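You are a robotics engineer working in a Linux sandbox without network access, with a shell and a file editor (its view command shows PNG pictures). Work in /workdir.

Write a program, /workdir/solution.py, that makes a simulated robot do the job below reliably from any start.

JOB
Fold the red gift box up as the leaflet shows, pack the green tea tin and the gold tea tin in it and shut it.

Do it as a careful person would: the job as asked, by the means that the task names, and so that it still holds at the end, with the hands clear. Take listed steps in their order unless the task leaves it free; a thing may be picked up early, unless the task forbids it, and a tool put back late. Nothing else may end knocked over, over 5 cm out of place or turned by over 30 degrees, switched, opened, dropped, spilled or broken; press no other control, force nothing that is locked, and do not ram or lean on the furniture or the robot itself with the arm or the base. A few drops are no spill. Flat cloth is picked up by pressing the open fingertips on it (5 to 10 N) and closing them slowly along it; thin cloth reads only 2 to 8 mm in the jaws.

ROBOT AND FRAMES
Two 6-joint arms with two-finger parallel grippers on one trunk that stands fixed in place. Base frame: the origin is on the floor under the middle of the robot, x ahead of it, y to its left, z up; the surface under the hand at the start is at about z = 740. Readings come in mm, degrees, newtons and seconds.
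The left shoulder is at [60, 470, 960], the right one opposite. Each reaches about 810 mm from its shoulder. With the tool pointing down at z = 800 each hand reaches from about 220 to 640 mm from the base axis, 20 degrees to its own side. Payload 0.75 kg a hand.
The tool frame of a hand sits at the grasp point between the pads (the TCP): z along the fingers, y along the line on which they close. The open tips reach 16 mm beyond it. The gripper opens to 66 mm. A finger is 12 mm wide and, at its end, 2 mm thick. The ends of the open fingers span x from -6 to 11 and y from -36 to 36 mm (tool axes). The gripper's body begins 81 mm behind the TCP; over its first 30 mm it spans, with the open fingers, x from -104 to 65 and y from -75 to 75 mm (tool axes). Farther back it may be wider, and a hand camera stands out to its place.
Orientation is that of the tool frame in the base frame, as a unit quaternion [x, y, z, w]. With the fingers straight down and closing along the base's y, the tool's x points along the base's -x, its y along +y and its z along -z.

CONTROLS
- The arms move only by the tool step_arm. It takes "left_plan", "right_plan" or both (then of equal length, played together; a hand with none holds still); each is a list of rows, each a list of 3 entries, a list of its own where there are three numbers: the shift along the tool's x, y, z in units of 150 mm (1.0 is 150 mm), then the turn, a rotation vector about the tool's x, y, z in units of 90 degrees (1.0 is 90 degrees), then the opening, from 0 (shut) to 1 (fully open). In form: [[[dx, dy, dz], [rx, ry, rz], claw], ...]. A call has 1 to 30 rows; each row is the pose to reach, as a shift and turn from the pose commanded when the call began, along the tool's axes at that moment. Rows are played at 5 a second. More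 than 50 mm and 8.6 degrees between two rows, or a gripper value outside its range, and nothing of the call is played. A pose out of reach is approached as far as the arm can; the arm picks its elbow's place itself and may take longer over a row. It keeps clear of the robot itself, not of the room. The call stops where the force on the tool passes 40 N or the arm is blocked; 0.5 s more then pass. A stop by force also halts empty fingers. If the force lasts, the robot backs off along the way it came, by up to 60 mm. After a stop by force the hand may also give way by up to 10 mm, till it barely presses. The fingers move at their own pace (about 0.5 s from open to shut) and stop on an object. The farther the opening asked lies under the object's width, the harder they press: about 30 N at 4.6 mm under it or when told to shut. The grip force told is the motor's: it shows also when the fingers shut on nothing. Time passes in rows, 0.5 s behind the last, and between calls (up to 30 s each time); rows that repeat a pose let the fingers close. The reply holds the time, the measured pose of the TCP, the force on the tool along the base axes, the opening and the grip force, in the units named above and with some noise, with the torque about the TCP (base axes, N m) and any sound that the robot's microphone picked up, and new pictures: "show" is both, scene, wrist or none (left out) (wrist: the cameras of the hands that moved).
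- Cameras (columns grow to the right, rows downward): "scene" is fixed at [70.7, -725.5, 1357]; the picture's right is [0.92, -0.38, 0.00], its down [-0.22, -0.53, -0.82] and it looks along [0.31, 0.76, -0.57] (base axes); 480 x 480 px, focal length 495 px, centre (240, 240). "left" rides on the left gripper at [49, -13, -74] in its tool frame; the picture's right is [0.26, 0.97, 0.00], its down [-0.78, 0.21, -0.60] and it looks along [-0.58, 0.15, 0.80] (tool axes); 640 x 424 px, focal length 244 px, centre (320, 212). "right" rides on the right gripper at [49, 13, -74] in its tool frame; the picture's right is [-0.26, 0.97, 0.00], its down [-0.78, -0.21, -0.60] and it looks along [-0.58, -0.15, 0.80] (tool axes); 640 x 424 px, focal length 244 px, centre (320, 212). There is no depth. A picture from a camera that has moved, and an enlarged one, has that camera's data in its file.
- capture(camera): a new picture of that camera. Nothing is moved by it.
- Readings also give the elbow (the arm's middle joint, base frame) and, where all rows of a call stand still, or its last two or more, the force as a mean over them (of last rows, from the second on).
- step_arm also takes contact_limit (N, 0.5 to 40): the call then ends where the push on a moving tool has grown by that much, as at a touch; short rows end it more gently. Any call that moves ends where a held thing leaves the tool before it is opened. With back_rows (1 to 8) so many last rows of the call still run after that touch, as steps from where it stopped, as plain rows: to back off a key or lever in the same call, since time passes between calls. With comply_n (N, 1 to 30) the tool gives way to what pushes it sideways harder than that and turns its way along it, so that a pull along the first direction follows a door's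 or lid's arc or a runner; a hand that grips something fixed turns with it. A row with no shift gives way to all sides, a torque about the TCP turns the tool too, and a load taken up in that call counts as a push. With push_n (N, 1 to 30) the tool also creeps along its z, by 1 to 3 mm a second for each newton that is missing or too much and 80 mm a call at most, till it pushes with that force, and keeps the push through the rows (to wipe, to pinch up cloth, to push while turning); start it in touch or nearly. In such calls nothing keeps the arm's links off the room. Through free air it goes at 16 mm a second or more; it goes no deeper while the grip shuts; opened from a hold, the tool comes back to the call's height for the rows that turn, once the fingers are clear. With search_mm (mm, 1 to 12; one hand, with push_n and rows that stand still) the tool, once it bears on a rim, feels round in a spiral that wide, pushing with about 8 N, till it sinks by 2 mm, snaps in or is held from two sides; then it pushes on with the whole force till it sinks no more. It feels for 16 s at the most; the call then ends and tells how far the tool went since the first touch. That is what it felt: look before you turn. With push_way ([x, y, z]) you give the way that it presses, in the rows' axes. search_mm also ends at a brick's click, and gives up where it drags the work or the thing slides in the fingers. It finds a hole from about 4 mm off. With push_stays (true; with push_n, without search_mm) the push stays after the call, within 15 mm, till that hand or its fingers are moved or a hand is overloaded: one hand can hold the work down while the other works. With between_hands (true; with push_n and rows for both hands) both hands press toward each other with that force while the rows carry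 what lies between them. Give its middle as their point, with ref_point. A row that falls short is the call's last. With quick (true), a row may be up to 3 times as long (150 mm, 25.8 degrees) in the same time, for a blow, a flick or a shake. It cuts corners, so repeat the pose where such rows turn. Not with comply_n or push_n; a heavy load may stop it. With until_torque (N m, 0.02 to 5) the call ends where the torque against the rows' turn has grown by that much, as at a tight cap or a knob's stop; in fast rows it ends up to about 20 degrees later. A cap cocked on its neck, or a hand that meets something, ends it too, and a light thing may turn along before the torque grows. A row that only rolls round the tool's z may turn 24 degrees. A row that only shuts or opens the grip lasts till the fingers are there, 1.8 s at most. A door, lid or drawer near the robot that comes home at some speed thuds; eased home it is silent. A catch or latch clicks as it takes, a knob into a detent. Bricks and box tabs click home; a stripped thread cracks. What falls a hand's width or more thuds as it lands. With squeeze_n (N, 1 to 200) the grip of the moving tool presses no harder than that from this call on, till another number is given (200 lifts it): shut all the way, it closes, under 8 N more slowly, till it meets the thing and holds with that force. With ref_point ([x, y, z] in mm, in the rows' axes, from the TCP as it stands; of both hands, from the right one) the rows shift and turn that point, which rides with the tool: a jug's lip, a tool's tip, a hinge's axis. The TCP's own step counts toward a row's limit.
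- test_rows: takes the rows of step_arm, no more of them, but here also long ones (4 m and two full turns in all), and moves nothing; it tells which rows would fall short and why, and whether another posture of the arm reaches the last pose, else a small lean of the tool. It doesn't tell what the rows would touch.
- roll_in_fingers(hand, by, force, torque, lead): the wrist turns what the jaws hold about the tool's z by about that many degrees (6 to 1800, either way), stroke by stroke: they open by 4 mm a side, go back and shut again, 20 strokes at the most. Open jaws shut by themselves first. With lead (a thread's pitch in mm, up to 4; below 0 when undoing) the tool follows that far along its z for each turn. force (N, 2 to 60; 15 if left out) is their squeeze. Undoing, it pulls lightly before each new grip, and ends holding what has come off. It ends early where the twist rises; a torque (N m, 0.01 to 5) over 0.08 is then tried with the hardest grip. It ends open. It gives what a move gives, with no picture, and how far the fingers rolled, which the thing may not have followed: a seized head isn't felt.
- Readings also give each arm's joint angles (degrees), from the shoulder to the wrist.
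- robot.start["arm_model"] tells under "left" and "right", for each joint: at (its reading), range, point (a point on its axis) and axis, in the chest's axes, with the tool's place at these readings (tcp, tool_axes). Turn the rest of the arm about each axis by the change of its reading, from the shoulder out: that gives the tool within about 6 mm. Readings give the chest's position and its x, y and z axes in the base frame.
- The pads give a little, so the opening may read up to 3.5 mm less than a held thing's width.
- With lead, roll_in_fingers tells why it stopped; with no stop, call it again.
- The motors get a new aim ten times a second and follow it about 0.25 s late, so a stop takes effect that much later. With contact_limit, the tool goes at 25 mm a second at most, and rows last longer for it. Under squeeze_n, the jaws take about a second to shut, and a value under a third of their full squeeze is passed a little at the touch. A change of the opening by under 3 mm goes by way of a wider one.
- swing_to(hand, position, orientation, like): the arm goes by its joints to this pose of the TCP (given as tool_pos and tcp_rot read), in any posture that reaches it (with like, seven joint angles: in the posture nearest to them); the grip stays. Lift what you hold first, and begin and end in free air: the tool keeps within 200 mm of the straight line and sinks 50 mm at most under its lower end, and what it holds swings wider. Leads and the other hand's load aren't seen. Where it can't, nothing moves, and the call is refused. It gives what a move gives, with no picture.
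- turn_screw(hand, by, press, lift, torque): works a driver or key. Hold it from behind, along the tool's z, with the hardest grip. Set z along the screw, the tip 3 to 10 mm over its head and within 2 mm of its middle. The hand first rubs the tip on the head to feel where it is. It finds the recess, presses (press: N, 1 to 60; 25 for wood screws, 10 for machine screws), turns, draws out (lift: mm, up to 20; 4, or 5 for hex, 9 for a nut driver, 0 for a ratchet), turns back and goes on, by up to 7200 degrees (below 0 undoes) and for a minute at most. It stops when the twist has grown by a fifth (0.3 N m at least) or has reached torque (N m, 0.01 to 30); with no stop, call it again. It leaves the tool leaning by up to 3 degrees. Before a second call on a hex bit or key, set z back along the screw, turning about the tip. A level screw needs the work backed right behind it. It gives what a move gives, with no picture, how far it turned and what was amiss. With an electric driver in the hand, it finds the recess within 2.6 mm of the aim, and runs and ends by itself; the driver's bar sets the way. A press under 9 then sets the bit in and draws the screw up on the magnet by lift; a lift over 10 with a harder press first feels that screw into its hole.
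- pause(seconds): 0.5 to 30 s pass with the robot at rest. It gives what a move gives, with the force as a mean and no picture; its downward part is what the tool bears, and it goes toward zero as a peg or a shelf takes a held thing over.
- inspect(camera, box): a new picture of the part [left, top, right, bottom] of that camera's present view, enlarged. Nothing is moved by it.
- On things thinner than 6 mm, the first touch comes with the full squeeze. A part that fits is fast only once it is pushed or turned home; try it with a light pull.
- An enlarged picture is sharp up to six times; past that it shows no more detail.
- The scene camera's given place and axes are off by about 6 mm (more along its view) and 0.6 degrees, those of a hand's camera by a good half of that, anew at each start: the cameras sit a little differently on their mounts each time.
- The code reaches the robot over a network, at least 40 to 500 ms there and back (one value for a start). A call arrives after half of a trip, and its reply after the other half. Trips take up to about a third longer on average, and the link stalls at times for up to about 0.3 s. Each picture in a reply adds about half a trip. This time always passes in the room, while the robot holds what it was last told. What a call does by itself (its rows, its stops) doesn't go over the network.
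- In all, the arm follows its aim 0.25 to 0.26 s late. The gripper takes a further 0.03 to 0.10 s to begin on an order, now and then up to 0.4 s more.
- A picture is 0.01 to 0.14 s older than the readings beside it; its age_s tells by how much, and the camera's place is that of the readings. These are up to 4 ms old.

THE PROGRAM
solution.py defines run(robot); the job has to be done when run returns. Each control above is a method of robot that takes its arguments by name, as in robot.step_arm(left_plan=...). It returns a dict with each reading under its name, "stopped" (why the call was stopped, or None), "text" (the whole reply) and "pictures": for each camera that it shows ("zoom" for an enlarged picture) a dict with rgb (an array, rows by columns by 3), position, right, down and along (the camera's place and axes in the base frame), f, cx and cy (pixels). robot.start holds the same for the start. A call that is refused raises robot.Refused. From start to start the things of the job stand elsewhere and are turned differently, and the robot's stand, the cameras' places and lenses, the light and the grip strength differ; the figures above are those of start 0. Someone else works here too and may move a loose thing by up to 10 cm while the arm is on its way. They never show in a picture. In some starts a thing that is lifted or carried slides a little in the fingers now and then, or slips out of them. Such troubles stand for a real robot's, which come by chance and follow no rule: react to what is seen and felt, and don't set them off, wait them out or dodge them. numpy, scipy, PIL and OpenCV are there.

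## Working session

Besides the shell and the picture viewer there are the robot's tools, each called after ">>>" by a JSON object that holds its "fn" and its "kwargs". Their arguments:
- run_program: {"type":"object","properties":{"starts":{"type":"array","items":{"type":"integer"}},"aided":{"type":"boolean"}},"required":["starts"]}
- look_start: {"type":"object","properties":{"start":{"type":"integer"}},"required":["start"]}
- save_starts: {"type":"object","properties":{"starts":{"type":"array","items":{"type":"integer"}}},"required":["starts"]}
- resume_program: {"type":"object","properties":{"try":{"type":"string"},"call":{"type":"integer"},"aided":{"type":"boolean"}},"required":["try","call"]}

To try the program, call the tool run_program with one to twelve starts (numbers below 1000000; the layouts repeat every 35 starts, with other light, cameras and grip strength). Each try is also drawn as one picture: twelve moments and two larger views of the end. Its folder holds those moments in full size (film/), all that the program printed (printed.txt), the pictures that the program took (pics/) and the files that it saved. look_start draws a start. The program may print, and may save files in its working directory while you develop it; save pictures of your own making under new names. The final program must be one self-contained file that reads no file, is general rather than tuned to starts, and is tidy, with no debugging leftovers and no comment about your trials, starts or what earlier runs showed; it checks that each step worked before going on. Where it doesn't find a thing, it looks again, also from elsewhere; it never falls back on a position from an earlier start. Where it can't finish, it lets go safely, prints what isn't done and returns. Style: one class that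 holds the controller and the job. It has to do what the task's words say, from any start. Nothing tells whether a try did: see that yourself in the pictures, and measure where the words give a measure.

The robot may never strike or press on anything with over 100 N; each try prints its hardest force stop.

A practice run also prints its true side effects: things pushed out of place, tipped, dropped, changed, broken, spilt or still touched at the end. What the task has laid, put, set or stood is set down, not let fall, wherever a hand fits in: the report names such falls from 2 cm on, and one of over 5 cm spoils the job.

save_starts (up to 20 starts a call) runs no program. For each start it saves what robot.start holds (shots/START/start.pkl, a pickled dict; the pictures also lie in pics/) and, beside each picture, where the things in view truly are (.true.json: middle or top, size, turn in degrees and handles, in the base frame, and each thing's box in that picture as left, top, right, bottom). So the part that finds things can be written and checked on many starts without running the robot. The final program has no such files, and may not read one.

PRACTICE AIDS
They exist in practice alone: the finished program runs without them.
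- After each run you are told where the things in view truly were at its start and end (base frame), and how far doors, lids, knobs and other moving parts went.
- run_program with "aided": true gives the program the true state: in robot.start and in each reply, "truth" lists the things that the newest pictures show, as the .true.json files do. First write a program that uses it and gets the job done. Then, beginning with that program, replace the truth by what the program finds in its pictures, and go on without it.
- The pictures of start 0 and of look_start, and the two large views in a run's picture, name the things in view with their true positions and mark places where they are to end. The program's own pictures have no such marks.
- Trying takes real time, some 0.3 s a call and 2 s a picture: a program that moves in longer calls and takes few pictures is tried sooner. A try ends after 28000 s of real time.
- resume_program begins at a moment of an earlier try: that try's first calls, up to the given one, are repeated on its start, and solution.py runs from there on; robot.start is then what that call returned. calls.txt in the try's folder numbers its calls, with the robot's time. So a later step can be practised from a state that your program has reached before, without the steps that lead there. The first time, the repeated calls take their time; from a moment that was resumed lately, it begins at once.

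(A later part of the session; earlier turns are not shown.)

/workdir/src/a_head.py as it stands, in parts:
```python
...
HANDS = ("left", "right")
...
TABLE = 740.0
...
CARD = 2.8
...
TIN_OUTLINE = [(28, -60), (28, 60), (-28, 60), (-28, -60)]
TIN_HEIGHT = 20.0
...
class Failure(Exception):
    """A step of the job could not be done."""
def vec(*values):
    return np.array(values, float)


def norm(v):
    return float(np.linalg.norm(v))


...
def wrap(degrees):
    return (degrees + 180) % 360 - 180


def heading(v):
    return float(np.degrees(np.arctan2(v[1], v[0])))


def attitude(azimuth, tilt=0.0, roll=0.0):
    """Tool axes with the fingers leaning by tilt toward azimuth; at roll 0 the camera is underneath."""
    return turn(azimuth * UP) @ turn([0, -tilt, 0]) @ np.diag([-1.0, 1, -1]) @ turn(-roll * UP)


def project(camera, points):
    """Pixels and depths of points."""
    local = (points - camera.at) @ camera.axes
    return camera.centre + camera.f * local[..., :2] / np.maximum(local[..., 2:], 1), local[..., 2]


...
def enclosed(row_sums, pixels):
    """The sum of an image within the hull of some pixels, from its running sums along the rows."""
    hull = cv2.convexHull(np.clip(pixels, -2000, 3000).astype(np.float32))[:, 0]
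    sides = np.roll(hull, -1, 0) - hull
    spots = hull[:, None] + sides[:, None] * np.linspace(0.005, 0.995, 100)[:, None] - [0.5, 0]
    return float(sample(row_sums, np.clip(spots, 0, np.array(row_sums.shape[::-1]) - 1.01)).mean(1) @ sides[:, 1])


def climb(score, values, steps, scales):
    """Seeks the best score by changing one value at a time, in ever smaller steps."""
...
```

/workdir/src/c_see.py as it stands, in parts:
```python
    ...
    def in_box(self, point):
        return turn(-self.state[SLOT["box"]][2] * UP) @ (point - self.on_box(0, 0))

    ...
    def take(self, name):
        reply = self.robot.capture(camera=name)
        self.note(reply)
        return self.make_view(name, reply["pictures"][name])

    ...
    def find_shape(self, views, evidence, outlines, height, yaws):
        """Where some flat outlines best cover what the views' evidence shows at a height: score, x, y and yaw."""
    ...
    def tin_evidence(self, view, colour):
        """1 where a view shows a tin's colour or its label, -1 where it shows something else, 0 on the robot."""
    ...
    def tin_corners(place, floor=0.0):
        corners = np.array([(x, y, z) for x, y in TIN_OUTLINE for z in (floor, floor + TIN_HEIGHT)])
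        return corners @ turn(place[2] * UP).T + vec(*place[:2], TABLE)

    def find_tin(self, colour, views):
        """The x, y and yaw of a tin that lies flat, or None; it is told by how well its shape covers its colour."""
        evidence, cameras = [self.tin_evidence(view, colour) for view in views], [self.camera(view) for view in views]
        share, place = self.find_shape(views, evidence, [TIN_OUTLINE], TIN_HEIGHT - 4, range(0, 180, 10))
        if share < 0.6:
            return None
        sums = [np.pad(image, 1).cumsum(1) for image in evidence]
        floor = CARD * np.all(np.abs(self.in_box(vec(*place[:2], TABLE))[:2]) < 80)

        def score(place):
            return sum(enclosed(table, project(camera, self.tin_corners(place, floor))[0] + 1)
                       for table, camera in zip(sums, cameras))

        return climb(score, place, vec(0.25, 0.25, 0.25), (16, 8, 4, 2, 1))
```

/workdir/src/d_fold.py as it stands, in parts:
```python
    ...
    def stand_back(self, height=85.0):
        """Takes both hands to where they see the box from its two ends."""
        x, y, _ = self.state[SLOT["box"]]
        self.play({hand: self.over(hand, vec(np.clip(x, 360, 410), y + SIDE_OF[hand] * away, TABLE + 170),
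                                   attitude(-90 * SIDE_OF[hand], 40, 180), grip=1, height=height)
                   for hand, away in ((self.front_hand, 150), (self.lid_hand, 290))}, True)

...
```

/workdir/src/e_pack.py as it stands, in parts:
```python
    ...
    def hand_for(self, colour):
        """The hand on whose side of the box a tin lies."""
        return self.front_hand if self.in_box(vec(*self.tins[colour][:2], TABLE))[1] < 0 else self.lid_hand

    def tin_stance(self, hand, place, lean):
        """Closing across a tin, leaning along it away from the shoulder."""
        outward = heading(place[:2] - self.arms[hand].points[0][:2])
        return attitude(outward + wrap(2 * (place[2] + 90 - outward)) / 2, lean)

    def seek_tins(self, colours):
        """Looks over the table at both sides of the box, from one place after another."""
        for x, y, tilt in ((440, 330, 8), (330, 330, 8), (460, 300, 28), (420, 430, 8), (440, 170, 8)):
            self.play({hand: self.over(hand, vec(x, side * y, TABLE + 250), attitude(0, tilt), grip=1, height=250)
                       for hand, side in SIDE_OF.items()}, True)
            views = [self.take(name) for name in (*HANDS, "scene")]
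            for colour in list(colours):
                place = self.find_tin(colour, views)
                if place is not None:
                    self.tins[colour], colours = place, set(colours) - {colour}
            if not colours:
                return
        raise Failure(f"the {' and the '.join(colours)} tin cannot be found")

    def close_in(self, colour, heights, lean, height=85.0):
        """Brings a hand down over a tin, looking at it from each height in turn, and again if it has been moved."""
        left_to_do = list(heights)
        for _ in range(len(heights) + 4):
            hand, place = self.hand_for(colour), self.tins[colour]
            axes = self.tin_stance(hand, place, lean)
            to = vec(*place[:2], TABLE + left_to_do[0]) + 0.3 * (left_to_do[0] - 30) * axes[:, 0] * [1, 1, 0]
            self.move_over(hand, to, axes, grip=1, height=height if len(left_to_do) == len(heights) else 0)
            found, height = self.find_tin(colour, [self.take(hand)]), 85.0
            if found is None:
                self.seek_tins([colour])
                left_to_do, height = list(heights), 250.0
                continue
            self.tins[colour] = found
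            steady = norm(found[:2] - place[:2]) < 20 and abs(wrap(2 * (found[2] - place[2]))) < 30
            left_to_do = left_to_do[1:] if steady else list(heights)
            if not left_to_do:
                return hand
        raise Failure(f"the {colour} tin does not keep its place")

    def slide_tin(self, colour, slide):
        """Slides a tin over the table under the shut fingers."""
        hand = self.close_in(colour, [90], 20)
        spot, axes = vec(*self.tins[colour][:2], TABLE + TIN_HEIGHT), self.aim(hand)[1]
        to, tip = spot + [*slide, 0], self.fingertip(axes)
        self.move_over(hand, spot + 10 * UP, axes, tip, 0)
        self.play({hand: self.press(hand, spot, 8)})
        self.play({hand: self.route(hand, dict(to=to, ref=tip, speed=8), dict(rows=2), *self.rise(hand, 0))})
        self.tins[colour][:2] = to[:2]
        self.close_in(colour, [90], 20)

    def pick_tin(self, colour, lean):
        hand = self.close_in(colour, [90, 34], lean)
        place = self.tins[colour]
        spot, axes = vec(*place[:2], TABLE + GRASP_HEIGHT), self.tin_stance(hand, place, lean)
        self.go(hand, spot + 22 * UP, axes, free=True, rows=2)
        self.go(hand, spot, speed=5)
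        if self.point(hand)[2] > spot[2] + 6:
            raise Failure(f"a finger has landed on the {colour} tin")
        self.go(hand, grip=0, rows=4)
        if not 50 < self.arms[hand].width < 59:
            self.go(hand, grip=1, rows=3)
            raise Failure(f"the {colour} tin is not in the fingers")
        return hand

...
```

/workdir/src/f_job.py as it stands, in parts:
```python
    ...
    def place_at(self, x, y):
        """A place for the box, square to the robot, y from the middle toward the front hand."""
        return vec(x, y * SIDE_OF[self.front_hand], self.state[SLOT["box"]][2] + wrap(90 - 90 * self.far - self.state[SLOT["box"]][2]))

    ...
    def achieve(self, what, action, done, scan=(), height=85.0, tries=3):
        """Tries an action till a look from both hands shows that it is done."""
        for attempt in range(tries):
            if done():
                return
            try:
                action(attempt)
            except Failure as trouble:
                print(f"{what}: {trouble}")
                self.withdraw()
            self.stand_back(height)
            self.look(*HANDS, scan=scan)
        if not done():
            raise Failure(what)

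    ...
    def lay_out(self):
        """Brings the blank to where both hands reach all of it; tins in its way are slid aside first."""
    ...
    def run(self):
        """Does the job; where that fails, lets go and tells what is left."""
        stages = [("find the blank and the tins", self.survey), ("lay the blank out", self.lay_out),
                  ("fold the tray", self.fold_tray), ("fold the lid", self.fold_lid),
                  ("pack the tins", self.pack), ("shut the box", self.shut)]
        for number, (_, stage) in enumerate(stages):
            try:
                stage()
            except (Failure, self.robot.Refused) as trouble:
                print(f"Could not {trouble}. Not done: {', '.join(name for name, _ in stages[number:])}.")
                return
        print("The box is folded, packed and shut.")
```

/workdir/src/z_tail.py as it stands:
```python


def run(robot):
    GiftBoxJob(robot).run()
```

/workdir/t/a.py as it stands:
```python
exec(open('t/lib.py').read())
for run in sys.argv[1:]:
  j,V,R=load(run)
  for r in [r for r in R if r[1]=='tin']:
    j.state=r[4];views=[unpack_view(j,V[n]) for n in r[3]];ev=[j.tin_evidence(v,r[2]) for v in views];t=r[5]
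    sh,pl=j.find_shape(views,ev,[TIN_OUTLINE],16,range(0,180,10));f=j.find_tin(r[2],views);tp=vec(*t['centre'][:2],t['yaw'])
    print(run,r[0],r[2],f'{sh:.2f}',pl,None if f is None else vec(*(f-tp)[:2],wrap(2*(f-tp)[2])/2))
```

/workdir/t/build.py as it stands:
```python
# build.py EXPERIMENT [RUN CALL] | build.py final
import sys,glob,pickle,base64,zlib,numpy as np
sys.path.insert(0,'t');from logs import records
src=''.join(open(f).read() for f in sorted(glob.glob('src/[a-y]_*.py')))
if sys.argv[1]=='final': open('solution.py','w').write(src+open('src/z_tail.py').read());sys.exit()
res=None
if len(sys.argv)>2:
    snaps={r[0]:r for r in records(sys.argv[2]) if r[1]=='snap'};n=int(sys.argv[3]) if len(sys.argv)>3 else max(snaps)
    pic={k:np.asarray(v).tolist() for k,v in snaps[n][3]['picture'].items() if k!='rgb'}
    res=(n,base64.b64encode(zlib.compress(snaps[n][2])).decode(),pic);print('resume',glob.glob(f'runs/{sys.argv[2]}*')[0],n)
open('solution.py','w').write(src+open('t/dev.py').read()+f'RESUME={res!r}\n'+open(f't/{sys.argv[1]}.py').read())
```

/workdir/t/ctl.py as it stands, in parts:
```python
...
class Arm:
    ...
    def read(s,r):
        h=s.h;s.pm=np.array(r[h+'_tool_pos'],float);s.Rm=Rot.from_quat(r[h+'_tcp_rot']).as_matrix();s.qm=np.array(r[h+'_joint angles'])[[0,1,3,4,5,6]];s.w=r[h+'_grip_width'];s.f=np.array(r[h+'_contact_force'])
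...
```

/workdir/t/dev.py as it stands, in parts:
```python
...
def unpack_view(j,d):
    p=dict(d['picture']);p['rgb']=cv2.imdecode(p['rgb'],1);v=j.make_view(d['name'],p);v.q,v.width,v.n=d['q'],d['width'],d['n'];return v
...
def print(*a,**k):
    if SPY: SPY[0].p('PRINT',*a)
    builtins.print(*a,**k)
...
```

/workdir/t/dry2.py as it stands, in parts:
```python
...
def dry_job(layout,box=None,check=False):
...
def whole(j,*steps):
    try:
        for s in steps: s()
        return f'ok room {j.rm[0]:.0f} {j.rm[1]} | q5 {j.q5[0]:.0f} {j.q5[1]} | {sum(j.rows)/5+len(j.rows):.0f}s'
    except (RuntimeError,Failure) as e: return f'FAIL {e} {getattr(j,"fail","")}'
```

View /workdir/t/m.png

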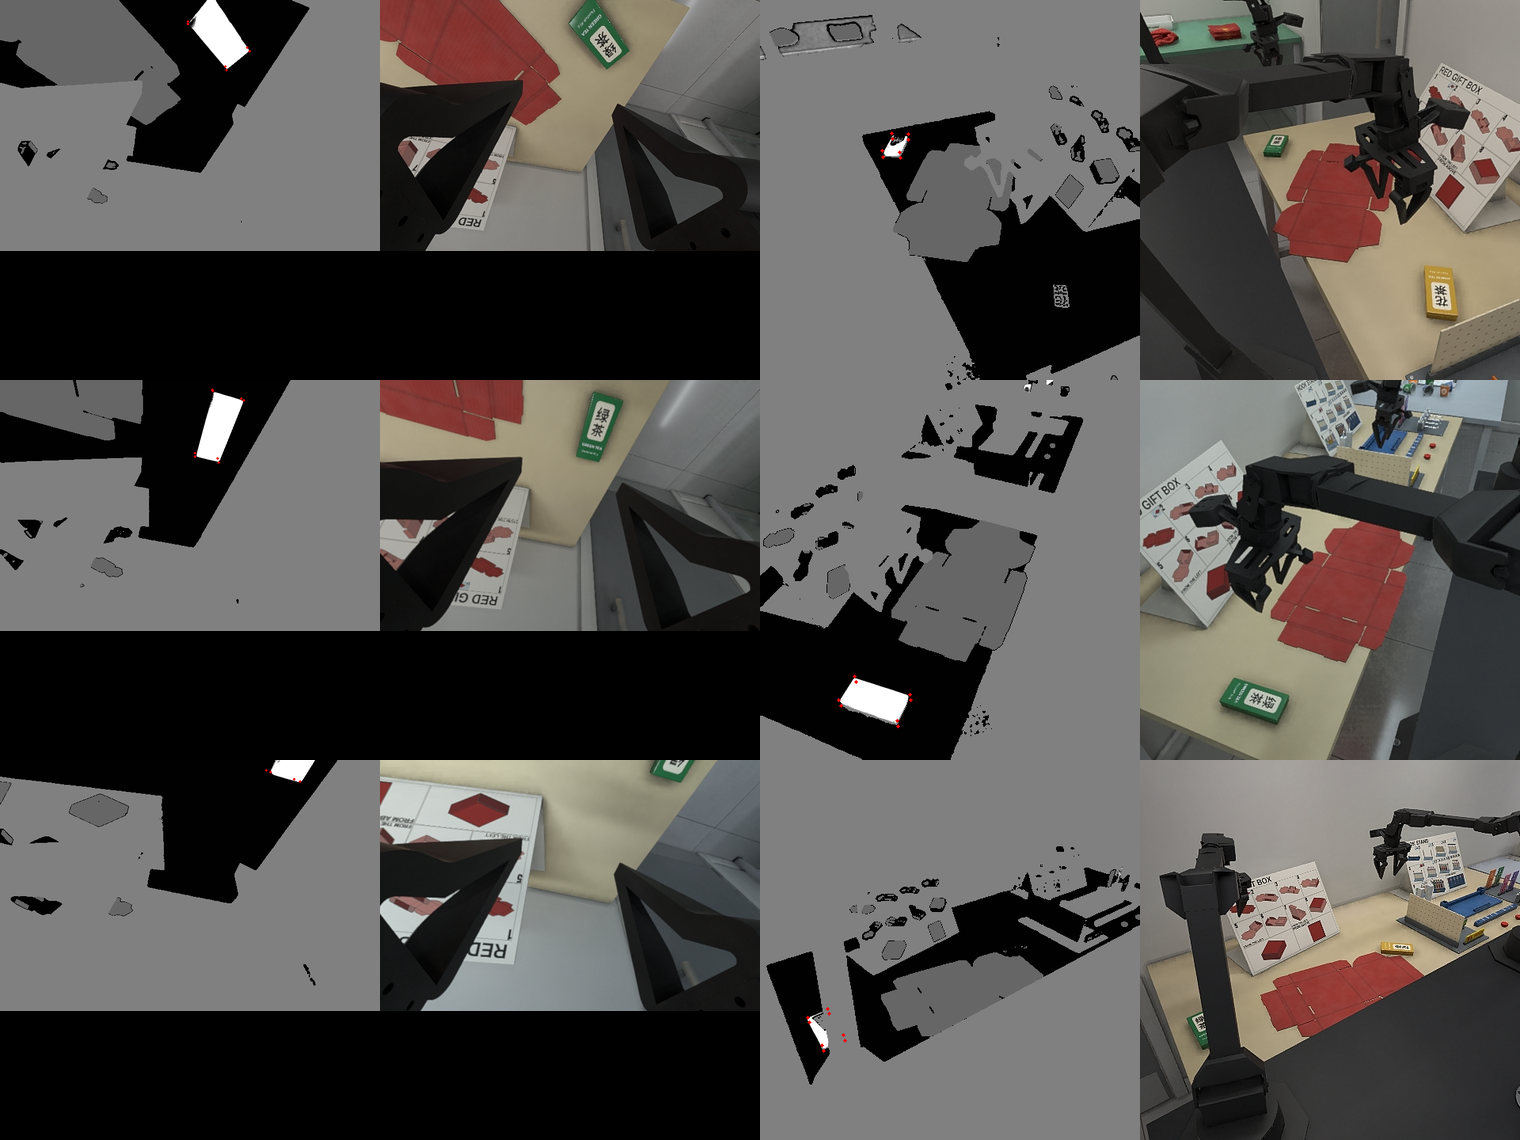

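```bash
cd /workdir && python3 - <<'E'
s=open('src/c_see.py').read()
old=s[s.index('    def find_tin('):]
s=s.replace(old,'''    def find_tin(self, colour, views):
        """The x, y and yaw of a tin that lies flat, from the first view that shows most of it, or None."""
        for view in views:
            evidence, camera = self.tin_evidence(view, colour), self.camera(view)
            share, place = self.find_shape([view], [evidence], [TIN_OUTLINE], TIN_HEIGHT - 4, range(0, 180, 10))
            if share > 0.62:
                sums = np.pad(evidence, 1).cumsum(1)
                floor = CARD * np.all(np.abs(self.in_box(vec(*place[:2], TABLE))[:2]) < 80)
                return climb(lambda place: enclosed(sums, project(camera, self.tin_corners(place, floor))[0] + 1),
                             place, vec(0.25, 0.25, 0.25), (16, 8, 4, 2, 1))
        return None
''')
open('src/c_see.py','w').write(s)
s=open('src/a_head.py').read()
s=s.replace("np.array(row_sums.shape[::-1]) - 1.01","np.array(row_sums.shape[::-1]) - 1.1")
open('src/a_head.py','w').write(s)
s=open('src/e_pack.py').read()
s=s.replace("""            views = [self.take(name) for name in (*HANDS, "scene")]
""","""            views = [self.take(hand) for hand in HANDS]
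""")
open('src/e_pack.py','w').write(s)
s=open('t/a.py').read()
s=s.replace("views=[unpack_view(j,V[n]) for n in r[3]]","views=[unpack_view(j,V[n]) for n in r[3][:2]]").replace("sh,pl=j.find_shape(views,ev,[TIN_OUTLINE],16,range(0,180,10))","sh,pl=max((j.find_shape([v],[e],[TIN_OUTLINE],16,range(0,180,10)) for v,e in zip(views,ev)),key=lambda x:x[0])")
open('t/a.py','w').write(s)
E
python3 t/a.py 052_start4 052_start0 052_start7 052_start1
```

```text
052_start4 13 green 0.62 [468. 380. 100.] [1.5 1.2 0.5]
052_start4 13 gold 0.84 [ 510. -358.  120.] [ 1.   0.8 -0.5]
052_start4 17 green 0.33 [468. 374. 100.] None
052_start4 17 gold 0.01 [ 498. -346.  100.] None
052_start4 21 green 0.67 [468. 380. 100.] [2.2 0.2 1.2]
052_start4 21 gold 0.91 [ 510. -358.  120.] [ 2.   1.2 -0.5]
052_start4 25 green 0.43 [474. 380. 100.] None
052_start4 25 gold 0.85 [ 510. -358.  120.] [2.2 2.5 0. ]
052_start4 29 green 0.81 [474. 380.  90.] [2.8 2.8 0.8]
052_start4 29 gold 0.90 [ 510. -352.  120.] [ 0.   0.2 -0.5]
052_start0 13 green 0.03 [318. 416.  70.] None
052_start0 13 gold 0.71 [ 462. -328.  150.] [0.8 0.5 0.2]
052_start0 17 green 0.00 [ 132. -364.   60.] None
052_start0 17 gold 0.02 [ 456. -262.   30.] None
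052_start0 21 green 0.71 [336. 380. 150.] [0.2 0.5 0. ]
052_start0 21 gold 0.90 [ 462. -328.  150.] [ 0.8 -1.8  0.2]
052_start0 25 green 0.02 [ 456. -574.  170.] None
052_start0 25 gold 0.79 [ 462. -328.  150.] [-0.2  0.2  0.5]
052_start0 29 green 0.34 [336. 380. 150.] None
052_start0 29 gold 0.91 [ 456. -328.  150.] [-0.2 -2.   0.2]
052_start7 14 green 0.07 [354. 404.  20.] None
052_start7 14 gold 0.21 [ 444. -328.   20.] None
052_start7 18 green 0.00 [198. 410.  90.] None
052_start7 18 gold 0.00 [198. 410.  90.] None
052_start7 22 green 0.74 [360. 398.  20.] [ 3.5 -2.8 -0.5]
052_start7 22 gold 0.83 [ 444. -328.   20.] [4.8 1.8 0.8]
052_start7 26 green 0.00 [336. 368.  60.] None
052_start7 26 gold 0.73 [ 444. -322.   20.] [3.5 2.5 1. ]
052_start7 30 green 0.54 [354. 398.  20.] None
052_start7 30 gold 0.73 [ 444. -328.   20.] [ 4.5 -1.8 -0.2]
052_start1 14 green 0.76 [426. 446. 100.] [2.  3.  0.5]
052_start1 14 gold 0.31 [ 414. -262.  140.] None
052_start1 18 green 0.17 [426. 440. 100.] None
052_start1 18 gold 0.00 [276. 398.  20.] None
052_start1 22 green 0.72 [426. 446. 100.] [5.5 4.  3. ]
052_start1 26 green 0.66 [426. 446. 100.] [0.  1.8 1.5]
052_start1 30 green 0.89 [426. 446.  90.] [2.8 6.  2. ]
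```

```bash
cd /workdir && sed -i 's/if share > 0.62:/if share > 0.42:/' src/c_see.py && python3 - <<'E'
s=open('src/e_pack.py').read()
s=s.replace('''        """Closing across a tin, leaning along it away from the shoulder."""
        outward = heading(place[:2] - self.arms[hand].points[0][:2])
        return attitude(outward + wrap(2 * (place[2] + 90 - outward)) / 2, lean)
''','''        """Closing across a tin and leaning along it, away from the shoulder; with no lean given, as reach asks."""
        way = place[:2] - self.arms[hand].points[0][:2]
        if lean is None:
            return attitude(heading(way), np.interp(norm(way), [400, 650], [5, 32]))
        return attitude(heading(way) + wrap(2 * (place[2] + 90 - heading(way))) / 2, lean)
''')
s=s.replace("def close_in(self, colour, heights, lean, height=85.0):","def close_in(self, colour, heights, lean=None, height=85.0):")
s=s.replace("self.close_in(colour, [90], 20)","self.close_in(colour, [90])")
s=s.replace('''    def pick_tin(self, colour, lean):
''','''    def pick_tin(self, colour, lean):
        """Takes a tin by its long sides; one that lies too far out is drawn nearer first."""
        x, y = self.tins[colour][:2] - self.arms[self.hand_for(colour)].points[0][:2]
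        if np.hypot(x, y) > 535:
            self.slide_tin(colour, vec(np.sqrt(510 ** 2 - y ** 2) - x, 0))
''')
open('src/e_pack.py','w').write(s)
s=open('src/f_job.py').read()
s=s.replace('''print(f"Could not {trouble}. Not done:''','''print(f"Giving up: {trouble}. Not done:''').replace("            raise Failure(what)","            raise Failure(f\"could not {what}\")")
open('src/f_job.py','w').write(s)
E
cat > t/q.py <<'E'
exec(open('t/dry2.py').read())
for L in (map(int,sys.argv[1:]) if sys.argv[1:] else range(35)):
    j=dry_job(L,check=False);j.lay_out();j.state[30:33]=j.place_at(j.work_x,0);j.stand_back();j.rm=j.q5=(99,'');j.rows=[];t0={c:v.copy() for c,v in j.tins.items()}
    r=whole(j,j.pack);print(L,*t0.values(),r,flush=True)
E
export OMP_NUM_THREADS=1; time (python3 t/q.py $(seq 0 2 34) > t/q0.txt & python3 t/q.py $(seq 1 2 34) > t/q1.txt; wait); cat t/q0.txt t/q1.txt | sort -n | sed 's/<pack_tin<pack//g'
```

```text
0 [336. 382. -30.] [ 461. -357.  148.] ok room 10 pack_tin<pack | q5 31 pick_tin | 84s
1 [426. 444. -88.] [ 450.  -338.3  138. ] ok room 14 pack_tin<pack | q5 10 pick_tin | 84s
2 [386. 447.  95.] [ 395. -339.  -71.] ok room 12 pack_tin<pack | q5 7 pick_tin | 83s
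3 [439. 320. -32.] [ 420. -405.  -52.] ok room 14 pack_tin<pack | q5 22 pick_tin | 84s
4 [471. 379.  92.] [ 509. -359.  -59.] ok room 10 pack_tin<pack | q5 18 pick_tin | 83s
5 [416. 340. -79.] [ 440. -398.  -87.] ok room 10 pack_tin<pack | q5 19 pick_tin | 83s
6 [554. 363. -64.] [ 410. -311.   96.] ok room 10 pack_tin<pack | q5 23 pick_tin | 83s
7 [356. 403.  21.] [ 442. -328. -161.] ok room 13 pack_tin<pack | q5 24 pick_tin | 86s
8 [ 624.  340. -129.] [ 399. -400. -166.] ok room 10 pack_tin<pack | q5 20 slide_tin<pick_tin | 99s
9 [ 540.  417. -119.] [ 394. -309.   65.] ok room 10 pack_tin<pack | q5 27 pick_tin | 84s
10 [485. 331. -26.] [ 523. -404.  131.] ok room 12 pack_tin<pack | q5 36 pick_tin | 84s
11 [372. 327. 148.] [ 425. -402.  140.] ok room 14 pack_tin<pack | q5 26 pick_tin | 84s
12 [ 485.  372. -142.] [ 613. -256.  -20.] ok room 10 pack_tin<pack | q5 18 slide_tin<pick_tin | 100s
13 [440. 383.  70.] [ 649. -273.  160.] ok room 10 pack_tin<pack | q5 13 slide_tin<pick_tin | 101s
14 [ 331.  370. -144.] [ 450. -376.    7.] ok room 13 pack_tin<pack | q5 14 pick_tin | 86s
15 [ 327.  466. -126.] [ 471.  -336.9  144. ] ok room 13 pack_tin<pack | q5 13 pick_tin | 85s
16 [457. 379.  33.] [ 465. -325.  124.] ok room 10 pack_tin<pack | q5 27 pick_tin | 84s
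17 [358. 330.  93.] [ 437. -423.  -29.] ok room 10 pack_tin<pack | q5 14 pick_tin | 84s
18 [445. 325. 108.] [ 561. -391.  103.] ok room 11 pack_tin<pack | q5 25 pick_tin | 83s
19 [381. 365. 143.] [ 414. -369.   49.] ok room 10 pack_tin<pack | q5 30 pick_tin | 83s
20 [448. 414.   9.] [ 564. -257.  115.] ok room 10 pack_tin<pack | q5 26 slide_tin<pick_tin | 99s
21 [434. 421.  11.] [ 395. -361.  150.] ok room 10 pack_tin<pack | q5 24 pick_tin | 86s
22 [362. 380.  75.] [ 417. -313.   83.] ok room 10 pack_tin<pack | q5 4 pick_tin | 83s
23 [413. 347. -76.] [ 490. -361.   53.] ok room 11 pack_tin<pack | q5 20 pick_tin | 83s
24 [434. 468.  15.] [ 358. -323.   85.] ok room 10 pack_tin<pack | q5 20 pick_tin | 85s
25 [501. 387. 100.] [ 618. -330. -164.] ok room 10 pack_tin<pack | q5 21 slide_tin<pick_tin | 102s
26 [ 341.  361. -159.] [ 578. -324.  162.] ok room 10 pack_tin<pack | q5 20 pick_tin | 99s
27 [356. 381.  62.] [ 441. -339.  176.] ok room 10 pack_tin<pack | q5 14 pick_tin | 85s
28 [577. 379. 116.] [ 551. -297.  106.] ok room 10 pack_tin<pack | q5 38 pick_tin | 83s
29 [ 520.  373. -108.] [ 460. -363.  -96.] ok room 10 pack_tin<pack | q5 19 pick_tin | 83s
30 [425. 360.  16.] [ 427. -381. -119.] ok room 10 pack_tin<pack | q5 27 pick_tin | 84s
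31 [436. 419. -25.] [ 620. -249. -180.] ok room 10 pack_tin<pack | q5 16 slide_tin<pick_tin | 101s
32 [326. 324.  48.] [ 324. -498.   46.] ok room 14 pack_tin<pack | q5 6 pick_tin | 83s
33 [591. 325.  68.] [ 491. -354.  -14.] ok room 10 pack_tin<pack | q5 25 slide_tin<pick_tin | 98s
34 [371. 437. 113.] [ 421. -352.   40.] ok room 10 pack_tin<pack | q5 13 pick_tin | 83s
real	0m57.951s
user	1m50.335s
sys	0m0.341s
```

```bash
cd /workdir && python3 t/build.py all
```

```text
(no output)
```

>>> {"fn": "run_program", "kwargs": {"starts": [4,0,7], "aided": true}}

```text
start 4: the program ran to its end; ended at 635 s after 235 calls; force stops 1, the hardest at 40 N; side effects: none; picture: runs/053_start4/film.png
truly, at the start (base frame, mm): red gift box middle [423.0, 35.0, 741.0], turned 180.0 degrees; green tea tin middle [471.0, 379.0, 750.0], turned 92.0 degrees; red gift box inside top [423.0, 33.0, 743.0], turned 180.0 degrees; gold tea tin middle [509.0, -359.0, 750.0], turned -59.0 degrees; red gift box right back ear middle [310.0, -73.0, 741.0], turned to 0.0 degrees (shut 90.0, open 0.0); red gift box wall top middle [423.0, 173.0, 741.0], turned to -0.0 degrees (shut 90.0, open 0.0); red gift box inner wall middle [424.0, 202.0, 741.0], turned to -0.0 degrees (shut 90.0, open 0.0); red gift box right lid wing middle [320.0, -180.0, 741.0], turned to 0.0 degrees (shut 90.0, open 0.0); red gift box front wall middle [423.0, 143.0, 741.0], turned to -0.0 degrees (shut 90.0, open 0.0); red gift box right front ear middle [310.0, 142.0, 741.0], turned to -0.0 degrees (shut 90.0, open 0.0); red gift box back wall middle [423.0, -74.0, 741.0], turned to -0.0 degrees (shut 90.0, open 0.0); red gift box lid middle [423.0, -177.0, 741.0], turned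 to 0.0 degrees (shut 90.0, open 0.0); red gift box right side middle [310.0, 35.0, 741.0], turned to -0.0 degrees (shut 90.0, open 0.0); red gift box left front ear middle [536.0, 142.0, 741.0], turned to -0.0 degrees (shut 90.0, open 0.0); red gift box lid flap middle [422.0, -275.0, 741.0], turned to 0.0 degrees (shut 90.0, open 0.0); red gift box left lid wing middle [525.0, -180.0, 741.0], turned to 0.0 degrees (shut 90.0, open 0.0)
truly, at the end (base frame, mm): red gift box middle [405.0, 3.0, 741.0], turned 179.0 degrees; green tea tin middle [432.0, 3.0, 753.0], turned -3.0 degrees; red gift box inside top [405.0, 2.0, 743.0], turned 179.0 degrees; gold tea tin middle [509.0, -359.0, 750.0], turned -59.0 degrees; red gift box left back ear middle [460.0, -75.0, 767.0], turned to 92.8 degrees (shut 90.0, open 0.0); red gift box back wall middle [403.0, -99.0, 758.0], turned to 38.1 degrees (shut 90.0, open 0.0); red gift box wall top middle [407.0, 82.0, 795.0], turned to 87.5 degrees (shut 90.0, open 0.0); red gift box lid middle [402.0, -155.0, 843.0], turned to 25.0 degrees (shut 90.0, open 0.0); red gift box right back ear middle [347.0, -73.0, 767.0], turned to 91.7 degrees (shut 90.0, open 0.0); red gift box left lid wing middle [481.0, -140.0, 855.0], turned to 98.3 degrees (shut 90.0, open 0.0); red gift box inner wall middle [407.0, 78.0, 769.0], turned to 91.8 degrees (shut 90.0, open 0.0); red gift box left side middle [491.0, 2.0, 768.0], turned to 91.1 degrees (shut 90.0, open 0.0); red gift box left front ear middle [463.0, 81.0, 767.0], turned to 89.6 degrees (shut 90.0, open 0.0); red gift box front wall middle [407.0, 85.0, 768.0], turned to 89.5 degrees (shut 90.0, open 0.0); red gift box right lid wing middle [323.0, -136.0, 855.0], turned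 to 98.3 degrees (shut 90.0, open 0.0); red gift box right side middle [319.0, 5.0, 768.0], turned to 91.2 degrees (shut 90.0, open 0.0)
truly, parts that move: red gift box right back ear turns from 90 (shut) to 0 (open) degrees: 0 at the start, -57.7 to 161.5 on the way, 91.7 at the end; red gift box wall top turns from 90 (shut) to 0 (open) degrees: -0 at the start, -0 to 97.6 on the way, 87.5 at the end; red gift box inner wall turns from 90 (shut) to 0 (open) degrees: -0 at the start, -0 to 109 on the way, 91.8 at the end; red gift box right lid wing turns from 90 (shut) to 0 (open) degrees: 0 at the start, 0 to 172 on the way, 98.3 at the end; red gift box front wall turns from 90 (shut) to 0 (open) degrees: -0 at the start, -0 to 90.5 on the way, 89.5 at the end; red gift box right front ear turns from 90 (shut) to 0 (open) degrees: -0 at the start, -53.2 to 159.7 on the way, 89.6 at the end; red gift box back wall turns from 90 (shut) to 0 (open) degrees: -0 at the start, -1 to 83.2 on the way, 38.1 at the end; red gift box lid turns from 90 (shut) to 0 (open) degrees: 0 at the start, -0.1 to 54.1 on the way, 25 at the end
pack the green tin: a move was stopped
Giving up: a move was stopped. Not done: pack the tins, shut the box.

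start 0: the program ran to its end; ended at 139 s after 56 calls; force stops 0; side effects: none; picture: runs/053_start0/film.png
truly, at the start (base frame, mm): red gift box middle [465.0, 137.0, 741.0], turned 146.0 degrees; green tea tin middle [336.0, 382.0, 750.0], turned -30.0 degrees; red gift box inside top [464.0, 136.0, 743.0], turned 146.0 degrees; gold tea tin middle [461.0, -327.0, 750.0], turned 148.0 degrees; red gift box right front ear middle [432.0, 289.0, 741.0], turned to -0.0 degrees (shut 90.0, open 0.0); red gift box wall top middle [542.0, 251.0, 741.0], turned to -0.0 degrees (shut 90.0, open 0.0); red gift box inner wall middle [559.0, 276.0, 741.0], turned to -0.0 degrees (shut 90.0, open 0.0); red gift box front wall middle [525.0, 227.0, 741.0], turned to -0.0 degrees (shut 90.0, open 0.0); red gift box lid middle [346.0, -38.0, 741.0], turned to 0.0 degrees (shut 90.0, open 0.0); red gift box lid flap middle [291.0, -119.0, 741.0], turned to 0.0 degrees (shut 90.0, open 0.0); red gift box right side middle [371.0, 200.0, 741.0], turned to -0.0 degrees (shut 90.0, open 0.0); red gift box left lid wing middle [429.0, -98.0, 741.0], turned to 0.0 degrees (shut 90.0, open 0.0); red gift box right lid wing middle [259.0, 17.0, 741.0], turned to 0.0 degrees (shut 90.0, open 0.0); red gift box back wall middle [404.0, 47.0, 741.0], turned to -0.0 degrees (shut 90.0, open 0.0); red gift box left back ear middle [498.0, -15.0, 741.0], turned to 0.0 degrees (shut 90.0, open 0.0); red gift box left front ear middle [619.0, 163.0, 741.0], turned to -0.0 degrees (shut 90.0, open 0.0)
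truly, at the end (base frame, mm): red gift box middle [409.0, 72.0, 741.0], turned 171.0 degrees; green tea tin middle [336.0, 382.0, 750.0], turned -30.0 degrees; red gift box inside top [409.0, 71.0, 743.0], turned 171.0 degrees; gold tea tin middle [460.0, -354.0, 750.0], turned 148.0 degrees; red gift box inner wall middle [437.0, 238.0, 742.0], turned to -0.0 degrees (shut 90.0, open 0.0); red gift box lid flap middle [359.0, -233.0, 741.0], turned to 0.0 degrees (shut 90.0, open 0.0); red gift box wall top middle [432.0, 209.0, 742.0], turned to -0.0 degrees (shut 90.0, open 0.0); red gift box front wall middle [427.0, 179.0, 742.0], turned to 0.0 degrees (shut 90.0, open 0.0); red gift box right front ear middle [315.0, 197.0, 742.0], turned to 0.0 degrees (shut 90.0, open 0.0); red gift box lid middle [375.0, -136.0, 742.0], turned to -0.0 degrees (shut 90.0, open 0.0); red gift box left lid wing middle [476.0, -156.0, 742.0], turned to 0.5 degrees (shut 90.0, open 0.0); red gift box left front ear middle [538.0, 160.0, 742.0], turned to 0.0 degrees (shut 90.0, open 0.0); red gift box right lid wing middle [274.0, -123.0, 742.0], turned to 0.2 degrees (shut 90.0, open 0.0); red gift box right side middle [298.0, 91.0, 742.0], turned to 0.1 degrees (shut 90.0, open 0.0); red gift box back wall middle [392.0, -34.0, 742.0], turned to 0.0 degrees (shut 90.0, open 0.0); dotted back panel middle [470.0, -470.0, 812.0], turned 0.0 degrees
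truly, parts that move: red gift box right front ear turns from 90 (shut) to 0 (open) degrees: -0 at the start, -0 to -0 on the way, 0 at the end; red gift box wall top turns from 90 (shut) to 0 (open) degrees: -0 at the start, -0 to -0 on the way, -0 at the end; red gift box inner wall turns from 90 (shut) to 0 (open) degrees: -0 at the start, -0 to -0 on the way, -0 at the end; red gift box front wall turns from 90 (shut) to 0 (open) degrees: -0 at the start, -0 to -0 on the way, 0 at the end; red gift box lid turns from 90 (shut) to 0 (open) degrees: 0 at the start, 0 to 0 on the way, -0 at the end; red gift box lid flap turns from 90 (shut) to 0 (open) degrees: 0 at the start, 0 to 0 on the way, 0 at the end; red gift box right side turns from 90 (shut) to 0 (open) degrees: -0 at the start, -0 to 0.1 on the way, 0.1 at the end; red gift box left lid wing turns from 90 (shut) to 0 (open) degrees: 0 at the start, 0 to 0.5 on the way, 0.5 at the end
Giving up: could not move the box. Not done: lay the blank out, fold the tray, fold the lid, pack the tins, shut the box.

start 7: the program ran to its end; ended at 182 s after 69 calls; force stops 1, the hardest at 40 N; side effects: gift box is still touched; picture: runs/053_start7/film.png
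truly, at the start (base frame, mm): red gift box middle [382.0, 0.0, 741.0], turned -5.0 degrees; green tea tin middle [356.0, 403.0, 750.0], turned 21.0 degrees; red gift box inside top [382.0, 2.0, 743.0], turned -5.0 degrees; gold tea tin middle [442.0, -328.0, 750.0], turned -161.0 degrees; red gift box left back ear middle [278.0, 117.0, 741.0], turned to 0.0 degrees (shut 90.0, open 0.0); red gift box back wall middle [391.0, 108.0, 741.0], turned to -0.0 degrees (shut 90.0, open 0.0); red gift box left lid wing middle [298.0, 223.0, 741.0], turned to 0.0 degrees (shut 90.0, open 0.0); red gift box lid middle [400.0, 211.0, 741.0], turned to 0.0 degrees (shut 90.0, open 0.0); red gift box left side middle [269.0, 10.0, 741.0], turned to -0.0 degrees (shut 90.0, open 0.0); red gift box right back ear middle [503.0, 98.0, 741.0], turned to 0.0 degrees (shut 90.0, open 0.0); red gift box left front ear middle [260.0, -97.0, 741.0], turned to -0.0 degrees (shut 90.0, open 0.0); red gift box right lid wing middle [502.0, 205.0, 741.0], turned to 0.0 degrees (shut 90.0, open 0.0); red gift box lid flap middle [408.0, 309.0, 741.0], turned to 0.0 degrees (shut 90.0, open 0.0); red gift box right side middle [494.0, -9.0, 741.0], turned to -0.0 degrees (shut 90.0, open 0.0); red gift box front wall middle [372.0, -108.0, 741.0], turned to -0.0 degrees (shut 90.0, open 0.0); red gift box wall top middle [370.0, -137.0, 741.0], turned to -0.0 degrees (shut 90.0, open 0.0)
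truly, at the end (base frame, mm): red gift box middle [381.0, -18.0, 741.0], turned -3.0 degrees; green tea tin middle [357.0, 409.0, 750.0], turned 20.0 degrees; red gift box inside top [381.0, -16.0, 743.0], turned -3.0 degrees; red gift box left front ear middle [262.0, -118.0, 746.0], turned to 0.0 degrees (shut 90.0, open 0.0); red gift box left side middle [268.0, -11.0, 746.0], turned to 9.0 degrees (shut 90.0, open 0.0); red gift box front wall middle [374.0, -126.0, 742.0], turned to 0.0 degrees (shut 90.0, open 0.0); red gift box right side middle [466.0, -23.0, 768.0], turned to 92.2 degrees (shut 90.0, open 0.0); red gift box wall top middle [372.0, -156.0, 742.0], turned to 0.0 degrees (shut 90.0, open 0.0); red gift box back wall middle [387.0, 90.0, 741.0], turned to 0.0 degrees (shut 90.0, open 0.0); red gift box inner wall middle [371.0, -185.0, 742.0], turned to -0.0 degrees (shut 90.0, open 0.0); red gift box right back ear middle [488.0, 79.0, 769.0], turned to -32.0 degrees (shut 90.0, open 0.0); red gift box left back ear middle [275.0, 96.0, 746.0], turned to 0.1 degrees (shut 90.0, open 0.0); red gift box lid middle [393.0, 193.0, 742.0], turned to -0.0 degrees (shut 90.0, open 0.0); red gift box right lid wing middle [496.0, 190.0, 742.0], turned to 0.1 degrees (shut 90.0, open 0.0); red gift box left lid wing middle [291.0, 203.0, 742.0], turned to 0.1 degrees (shut 90.0, open 0.0); gift box leaflet middle [696.0, -29.0, 873.0], turned -99.0 degrees
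truly, parts that move: red gift box left back ear turns from 90 (shut) to 0 (open) degrees: 0 at the start, 0 to 0.1 on the way, 0.1 at the end; red gift box back wall turns from 90 (shut) to 0 (open) degrees: -0 at the start, -0 to -0 on the way, 0 at the end; red gift box left lid wing turns from 90 (shut) to 0 (open) degrees: 0 at the start, 0 to 0.1 on the way, 0.1 at the end; red gift box lid turns from 90 (shut) to 0 (open) degrees: 0 at the start, 0 to 0 on the way, -0 at the end; red gift box left side turns from 90 (shut) to 0 (open) degrees: -0 at the start, -0 to 9 on the way, 9 at the end; red gift box right back ear turns from 90 (shut) to 0 (open) degrees: 0 at the start, -58.7 to 0.5 on the way, -32 at the end; red gift box left front ear turns from 90 (shut) to 0 (open) degrees: -0 at the start, -0 to -0 on the way, 0 at the end; red gift box right lid wing turns from 90 (shut) to 0 (open) degrees: 0 at the start, 0 to 0.1 on the way, 0.1 at the end
move the box: a move was stopped
fold a side up: a move was stopped
Giving up: a move was stopped. Not done: fold the tray, fold the lid, pack the tins, shut the box.
```

```bash
cd /workdir && cut -c1-220 runs/053_start4/out.txt; echo; cut -c1-220 runs/053_start0/out.txt; echo;  cut -c1-220 runs/053_start7/out.txt
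```

```text
[12]    TIN green [471.0, 379.0, 750.0] 92.0 0 err [2.  1.  0.5] 
[12]    TIN gold [509.0, -359.0, 750.0] -59.0 0 err [ 0.   1.5 -0.5] 
[12]    T [423.0, 35.0, 180.0, 0]  | err [ 0.1  0.4 -0.4] 
[12]    offsets [-0.8 -0.6  0.6  2.4 -0.9  0.7] [ 0.   0.1 -0.4  0.1  0.8 -3.3]
[12] SNAP move the box #0 t=21
[22]    T [410.0, 35.0, 179.0, 0]  | err [ 0.5  0.8 -0.3] 
[22] SNAP fold a side up #0 t=45
[27]    T [410.0, 36.0, 179.0, 0]  | err [ 1.3  0.4 -0.3] 
[37]    T [410.0, 36.0, 179.0, 0] s-=92 fe-=-28 be-=-31 | err [ 0.7 -0.2 -0.2] 
[37] SNAP fold a side up #0 t=93
[42]    T [410.0, 37.0, 179.0, 0] s-=92 fe-=-28 be-=-31 | err [ 1.4 -0.6 -0.3] 
[52]    T [413.0, 36.0, 179.0, 0] s+=92 s-=92 fe+=-29 fe-=-28 | err [ 1.  -0.4 -0.1] 
[52] SNAP fold the front ears in #0 t=142
[66]    T [413.0, 37.0, 179.0, 0] s+=83 s-=86 fe+=91 fe-=91 | err [ 1.7 -0.6 -0.2] 
[66] SNAP fold the back ears in #0 t=197
[80]    T [414.0, 35.0, 179.0, 0] s+=86 s-=86 fe+=91 fe-=91 | err [ 1.8  0.1 -0.4] 
[80] SNAP stand the sides upright #0 t=254
[90]    T [414.0, 37.0, 180.0, 0] s+=92 s-=92 fe+=91 fe-=91 | err [ 1.5  0.  -0.7] 
[90] SNAP roll the front wall #0 t=281
[95]    T [414.0, 38.0, 180.0, 0] s+=92 s-=92 fe+=91 fe-=91 be+=92 be-=93 | err [ 2.3 -0.4 -0.7] be-=-3
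[107]    T [415.0, 38.0, 179.0, 0] s+=91 s-=91 fe+=90 fe-=90 front=90 top=78 inner=101 | err [ 2.  -1.4 -0.2] 
[107] SNAP click the inner wall home #0 t=329
[109]   > heard: click, click
[114]    T [414.0, 38.0, 179.0, 0] s+=91 s-=91 fe+=90 fe-=90 front=90 top=89 inner=91 | err [ 2.5 -0.8 -0.1] top=-6 inner=6
[114] SNAP move the box #0 t=343
[122]    T [399.0, 134.0, -180.0, 0] s+=91 s-=91 fe+=90 fe-=90 front=90 top=88 inner=91 | err [ 2.7 -0.5 -0. ] top=-5 inner=5
[122] SNAP fold a wing up #0 t=359
[127]    T [399.0, 134.0, -180.0, 0] s+=91 s-=91 be+=92 be-=93 front=90 top=88 inner=91 | err [ 2.6 -0.7 -0.1] top=-5 inner=5
[137]    T [399.0, 135.0, -180.0, 0] s+=91 s-=91 fe+=90 fe-=90 front=90 top=88 inner=91 w-=99 | err [ 2.2 -1.1 -0.2] top=-5 inner=5
[137] SNAP fold a wing up #0 t=397
[142]    T [399.0, 133.0, -180.0, 0] s+=91 s-=91 be+=92 be-=93 front=90 top=88 inner=91 w-=99 | err [ 2.7 -0.6 -0.3] top=-5 inner=5
[152]    T [402.0, 135.0, 180.0, 0] s+=91 s-=91 fe+=90 fe-=90 front=90 top=88 inner=91 w+=98 w-=99 | err [ 2.8 -1.6 -0.2] top=-5 inner=5 w+=12
[152]    VISION MISS ['wing+']
[152] SNAP fold the flap up #0 t=436
[157]    T [403.0, 132.0, -180.0, 0] s+=91 s-=91 be+=92 be-=93 front=90 top=88 inner=91 w+=98 w-=99 | err [ 2.5 -1.3 -0.2] top=-5 inner=5
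[165]    T [402.0, 131.0, -179.0, 0] s+=91 s-=91 fe+=90 fe-=90 front=90 top=88 inner=91 w+=98 w-=99 flap=56 | err [ 2.3 -1.3 -0.3] top=-5 inner=5
[165] SNAP raise the back wall #0 t=472
[173]    T [402.0, 131.0, -179.0, 0] s+=91 s-=91 fe+=90 fe-=90 be+=92 be-=93 front=90 top=88 inner=91 lid=22 flap=57 | err [ 2.7 -0.9  0.1] be+=4 top=-5 inner=5
[184]    T [401.0, 132.0, -178.0, 0] s+=91 s-=91 fe+=90 fe-=90 front=90 top=88 inner=91 back=40 lid=26 w+=98 w-=98 flap=57 | err [ 2.9 -1.7 -0.7] top=-5 inner=5
[184] SNAP move the box #0 t=536
[192]    T [399.0, 17.0, -180.0, 0] s+=91 s-=91 fe+=90 fe-=90 front=90 top=88 inner=92 back=39 lid=26 w+=98 w-=98 flap=57 | err [ 2.  -2.3 -0.5] top=-5 inner=5
[192] SNAP move the box #1 t=553
[200]    T [399.0, 2.0, 180.0, 0] s+=91 s-=91 fe+=90 fe-=90 front=90 top=88 inner=92 back=38 lid=25 w+=98 w-=98 flap=57 | err [ 1.6 -1.9 -0.6] top=-4 inner=4
[200] SNAP pack the green tin #0 t=568
[202]    TIN green [471.0, 379.0, 750.0] 92.0 0 err [0.5 0.5 3. ] 
[204]    TIN green [471.0, 379.0, 750.0] 92.0 0 err [2.5 1.  3.5] 
[214]    TIN green [432.0, 3.0, 753.0] -3.0 0 err None TIN MISS
[220]    T [405.0, 3.0, 179.0, 0] s+=91 s-=91 fe+=90 fe-=90 front=90 top=88 inner=92 back=38 lid=25 w+=98 w-=98 flap=57 | err [ 1.8 -1.8 -0.7] top=-5 inner=4
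[220] SNAP pack the green tin #1 t=604
[222]    TIN green [432.0, 3.0, 753.0] -3.0 0 err None TIN MISS
[225]    TIN green [432.0, 3.0, 753.0] -3.0 0 err None TIN MISS
[228]    TIN green [432.0, 3.0, 753.0] -3.0 0 err [ -3.2 -34.    0. ] TIN MISS
[230]    TIN green [432.0, 3.0, 753.0] -3.0 0 err [1.2 6.2 0.5] 
[232]    TIN green [432.0, 3.0, 753.0] -3.0 0 err [ 0. -5.  5.] TIN MISS
[233]   > right hand out of reach, approached as far as the arm can: row 4 (row 4: the arm would meet the other arm; short by 23.0 mm and 2.0 degrees)
[233] PRINT pack the green tin: a move was stopped
[235]   > stops so far: 1, the hardest at 40 N
[235]   > stopped in row 6 (right hand): the force on the tool passed its limit at 40 N (the readings are from after the stop); the commanded pose is now the measured one
[235] PRINT Giving up: a move was stopped. Not done: pack the tins, shut the box.
[235] SNAP end t=635
[235] cpu 41.074503602

[12]    TIN green [336.0, 382.0, 750.0] -30.0 0 err None TIN MISS
[12]    TIN gold [461.0, -327.0, 750.0] 148.0 0 err [ 0.5 -1.5  0. ] 
[15]    TIN green [336.0, 382.0, 750.0] -30.0 0 err [1.  0.5 0.5] 
[15]    T [465.0, 137.0, 146.0, 0]  | err [-0.2 -1.5 -0.1] 
[15]    offsets [-0.5  0.1 -0.2  1.6  0.3 -1.3] [ 0.8  0.  -0.  -2.5  0.  -1.6]
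[17]    TIN gold [461.0, -327.0, 750.0] 148.0 0 err [ 0.2 -2.   0.2] 
[22]    TIN gold [460.0, -354.0, 750.0] 148.0 0 err [ 1.  -2.2  0.2] 
[22] SNAP move the box #0 t=42
[32]    T [420.0, 82.0, 164.0, 0]  | err [ 0.7 -1.3 -0.4] 
[32] SNAP move the box #1 t=70
[44]    T [409.0, 73.0, 170.0, 0]  | err [ 1.1 -1.3 -0.4] 
[44] SNAP move the box #2 t=104
[56]    T [409.0, 72.0, 171.0, 0]  | err [ 1.2 -1.1 -0.3] 
[56] PRINT Giving up: could not move the box. Not done: lay the blank out, fold the tray, fold the lid, pack the tins, shut the box.
[56] SNAP end t=138
[56] cpu 13.614296024

[13]    TIN green [356.0, 403.0, 750.0] 21.0 0 err None TIN MISS
[13]    TIN gold [442.0, -328.0, 750.0] -161.0 0 err None TIN MISS
[16]    TIN green [356.0, 403.0, 750.0] 21.0 0 err [ 2.2 -3.  -0.8] 
[16]    TIN gold [442.0, -328.0, 750.0] -161.0 0 err [4.2 1.8 0.5] 
[16]    T [382.0, 0.0, -5.0, 0]  | err [ 1.7 -0.3  0.2] 
[16]    offsets [-0.2 -0.4  0.3  1.5 -1.1  1.3] [ 0.1 -0.4  0.3  0.7 -1.6  0.4]
[18]    TIN green [356.0, 403.0, 750.0] 21.0 0 err [ 4.2 -2.   0.2] 
[23]    TIN green [357.0, 409.0, 750.0] 20.0 0 err [ 5.  -2.5  1.2] 
[23] SNAP move the box #0 t=44
[28]   > stops so far: 1, the hardest at 40 N
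[28]   > stopped in row 4 (left hand): the force on the tool passed its limit at 40 N (the readings are from after the stop); the commanded pose is now the measured one
[28] PRINT move the box: a move was stopped
[29]   > stops so far: 1, the hardest at 40 N
[30]   > stops so far: 1, the hardest at 40 N
[31]   > stops so far: 1, the hardest at 40 N
[34]    T [384.0, -8.0, -4.0, 0]  | err [ 2.7 -0.2  0. ] 
[34] SNAP move the box #1 t=71
[35]   > stops so far: 1, the hardest at 40 N
[36]   > stops so far: 1, the hardest at 40 N
[37]   > stops so far: 1, the hardest at 40 N
[38]   > stops so far: 1, the hardest at 40 N
[39]   > stops so far: 1, the hardest at 40 N
[40]   > stops so far: 1, the hardest at 40 N
[41]   > stops so far: 1, the hardest at 40 N
[42]   > stops so far: 1, the hardest at 40 N
[43]   > stops so far: 1, the hardest at 40 N
[46]    T [381.0, -17.0, -3.0, 0]  | err [ 3.2 -0.7 -0.1] 
[46] SNAP fold a side up #0 t=105
[47]   > stops so far: 1, the hardest at 40 N
[48]   > stops so far: 1, the hardest at 40 N
[49]   > stops so far: 1, the hardest at 40 N
[51]    T [381.0, -17.0, -3.0, 0]  | err [ 3.2 -0.9 -0.2] 
[52]   > stops so far: 1, the hardest at 40 N
[53]   > stops so far: 1, the hardest at 40 N
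[54]   > stops so far: 1, the hardest at 40 N
[55]   > stops so far: 1, the hardest at 40 N
[56]   > stops so far: 1, the hardest at 40 N
[57]   > stops so far: 1, the hardest at 40 N
[58]   > stops so far: 1, the hardest at 40 N
[61]    T [380.0, -17.0, -4.0, 0] s+=92 fe+=-29 | err [ 3.4 -0.   0.7] 
[61] SNAP fold a side up #0 t=158
[62]   > stops so far: 1, the hardest at 40 N
[63]   > stops so far: 1, the hardest at 40 N
[64]   > stops so far: 1, the hardest at 40 N
[66]    T [381.0, -17.0, -3.0, 0] s+=92 fe+=-29 be+=-32 | err [ 3.5 -0.7 -0.2] 
[67]   > stops so far: 1, the hardest at 40 N
[68]   > right hand out of reach, approached as far as the arm can: row 7 (row 7: the arm would meet the robot's body; short by 7.0 mm and 0.0 degrees)
[68]   > stops so far: 1, the hardest at 40 N
[68] PRINT fold a side up: a move was stopped
[69]   > right hand out of reach, approached as far as the arm can: row 1 (row 1: the arm would meet the robot's body; short by 5.0 mm and 1.0 degrees)
[69]   > stops so far: 1, the hardest at 40 N
[69] PRINT Giving up: a move was stopped. Not done: fold the tray, fold the lid, pack the tins, shut the box.
[69] SNAP end t=182
[69] cpu 14.504580515
```

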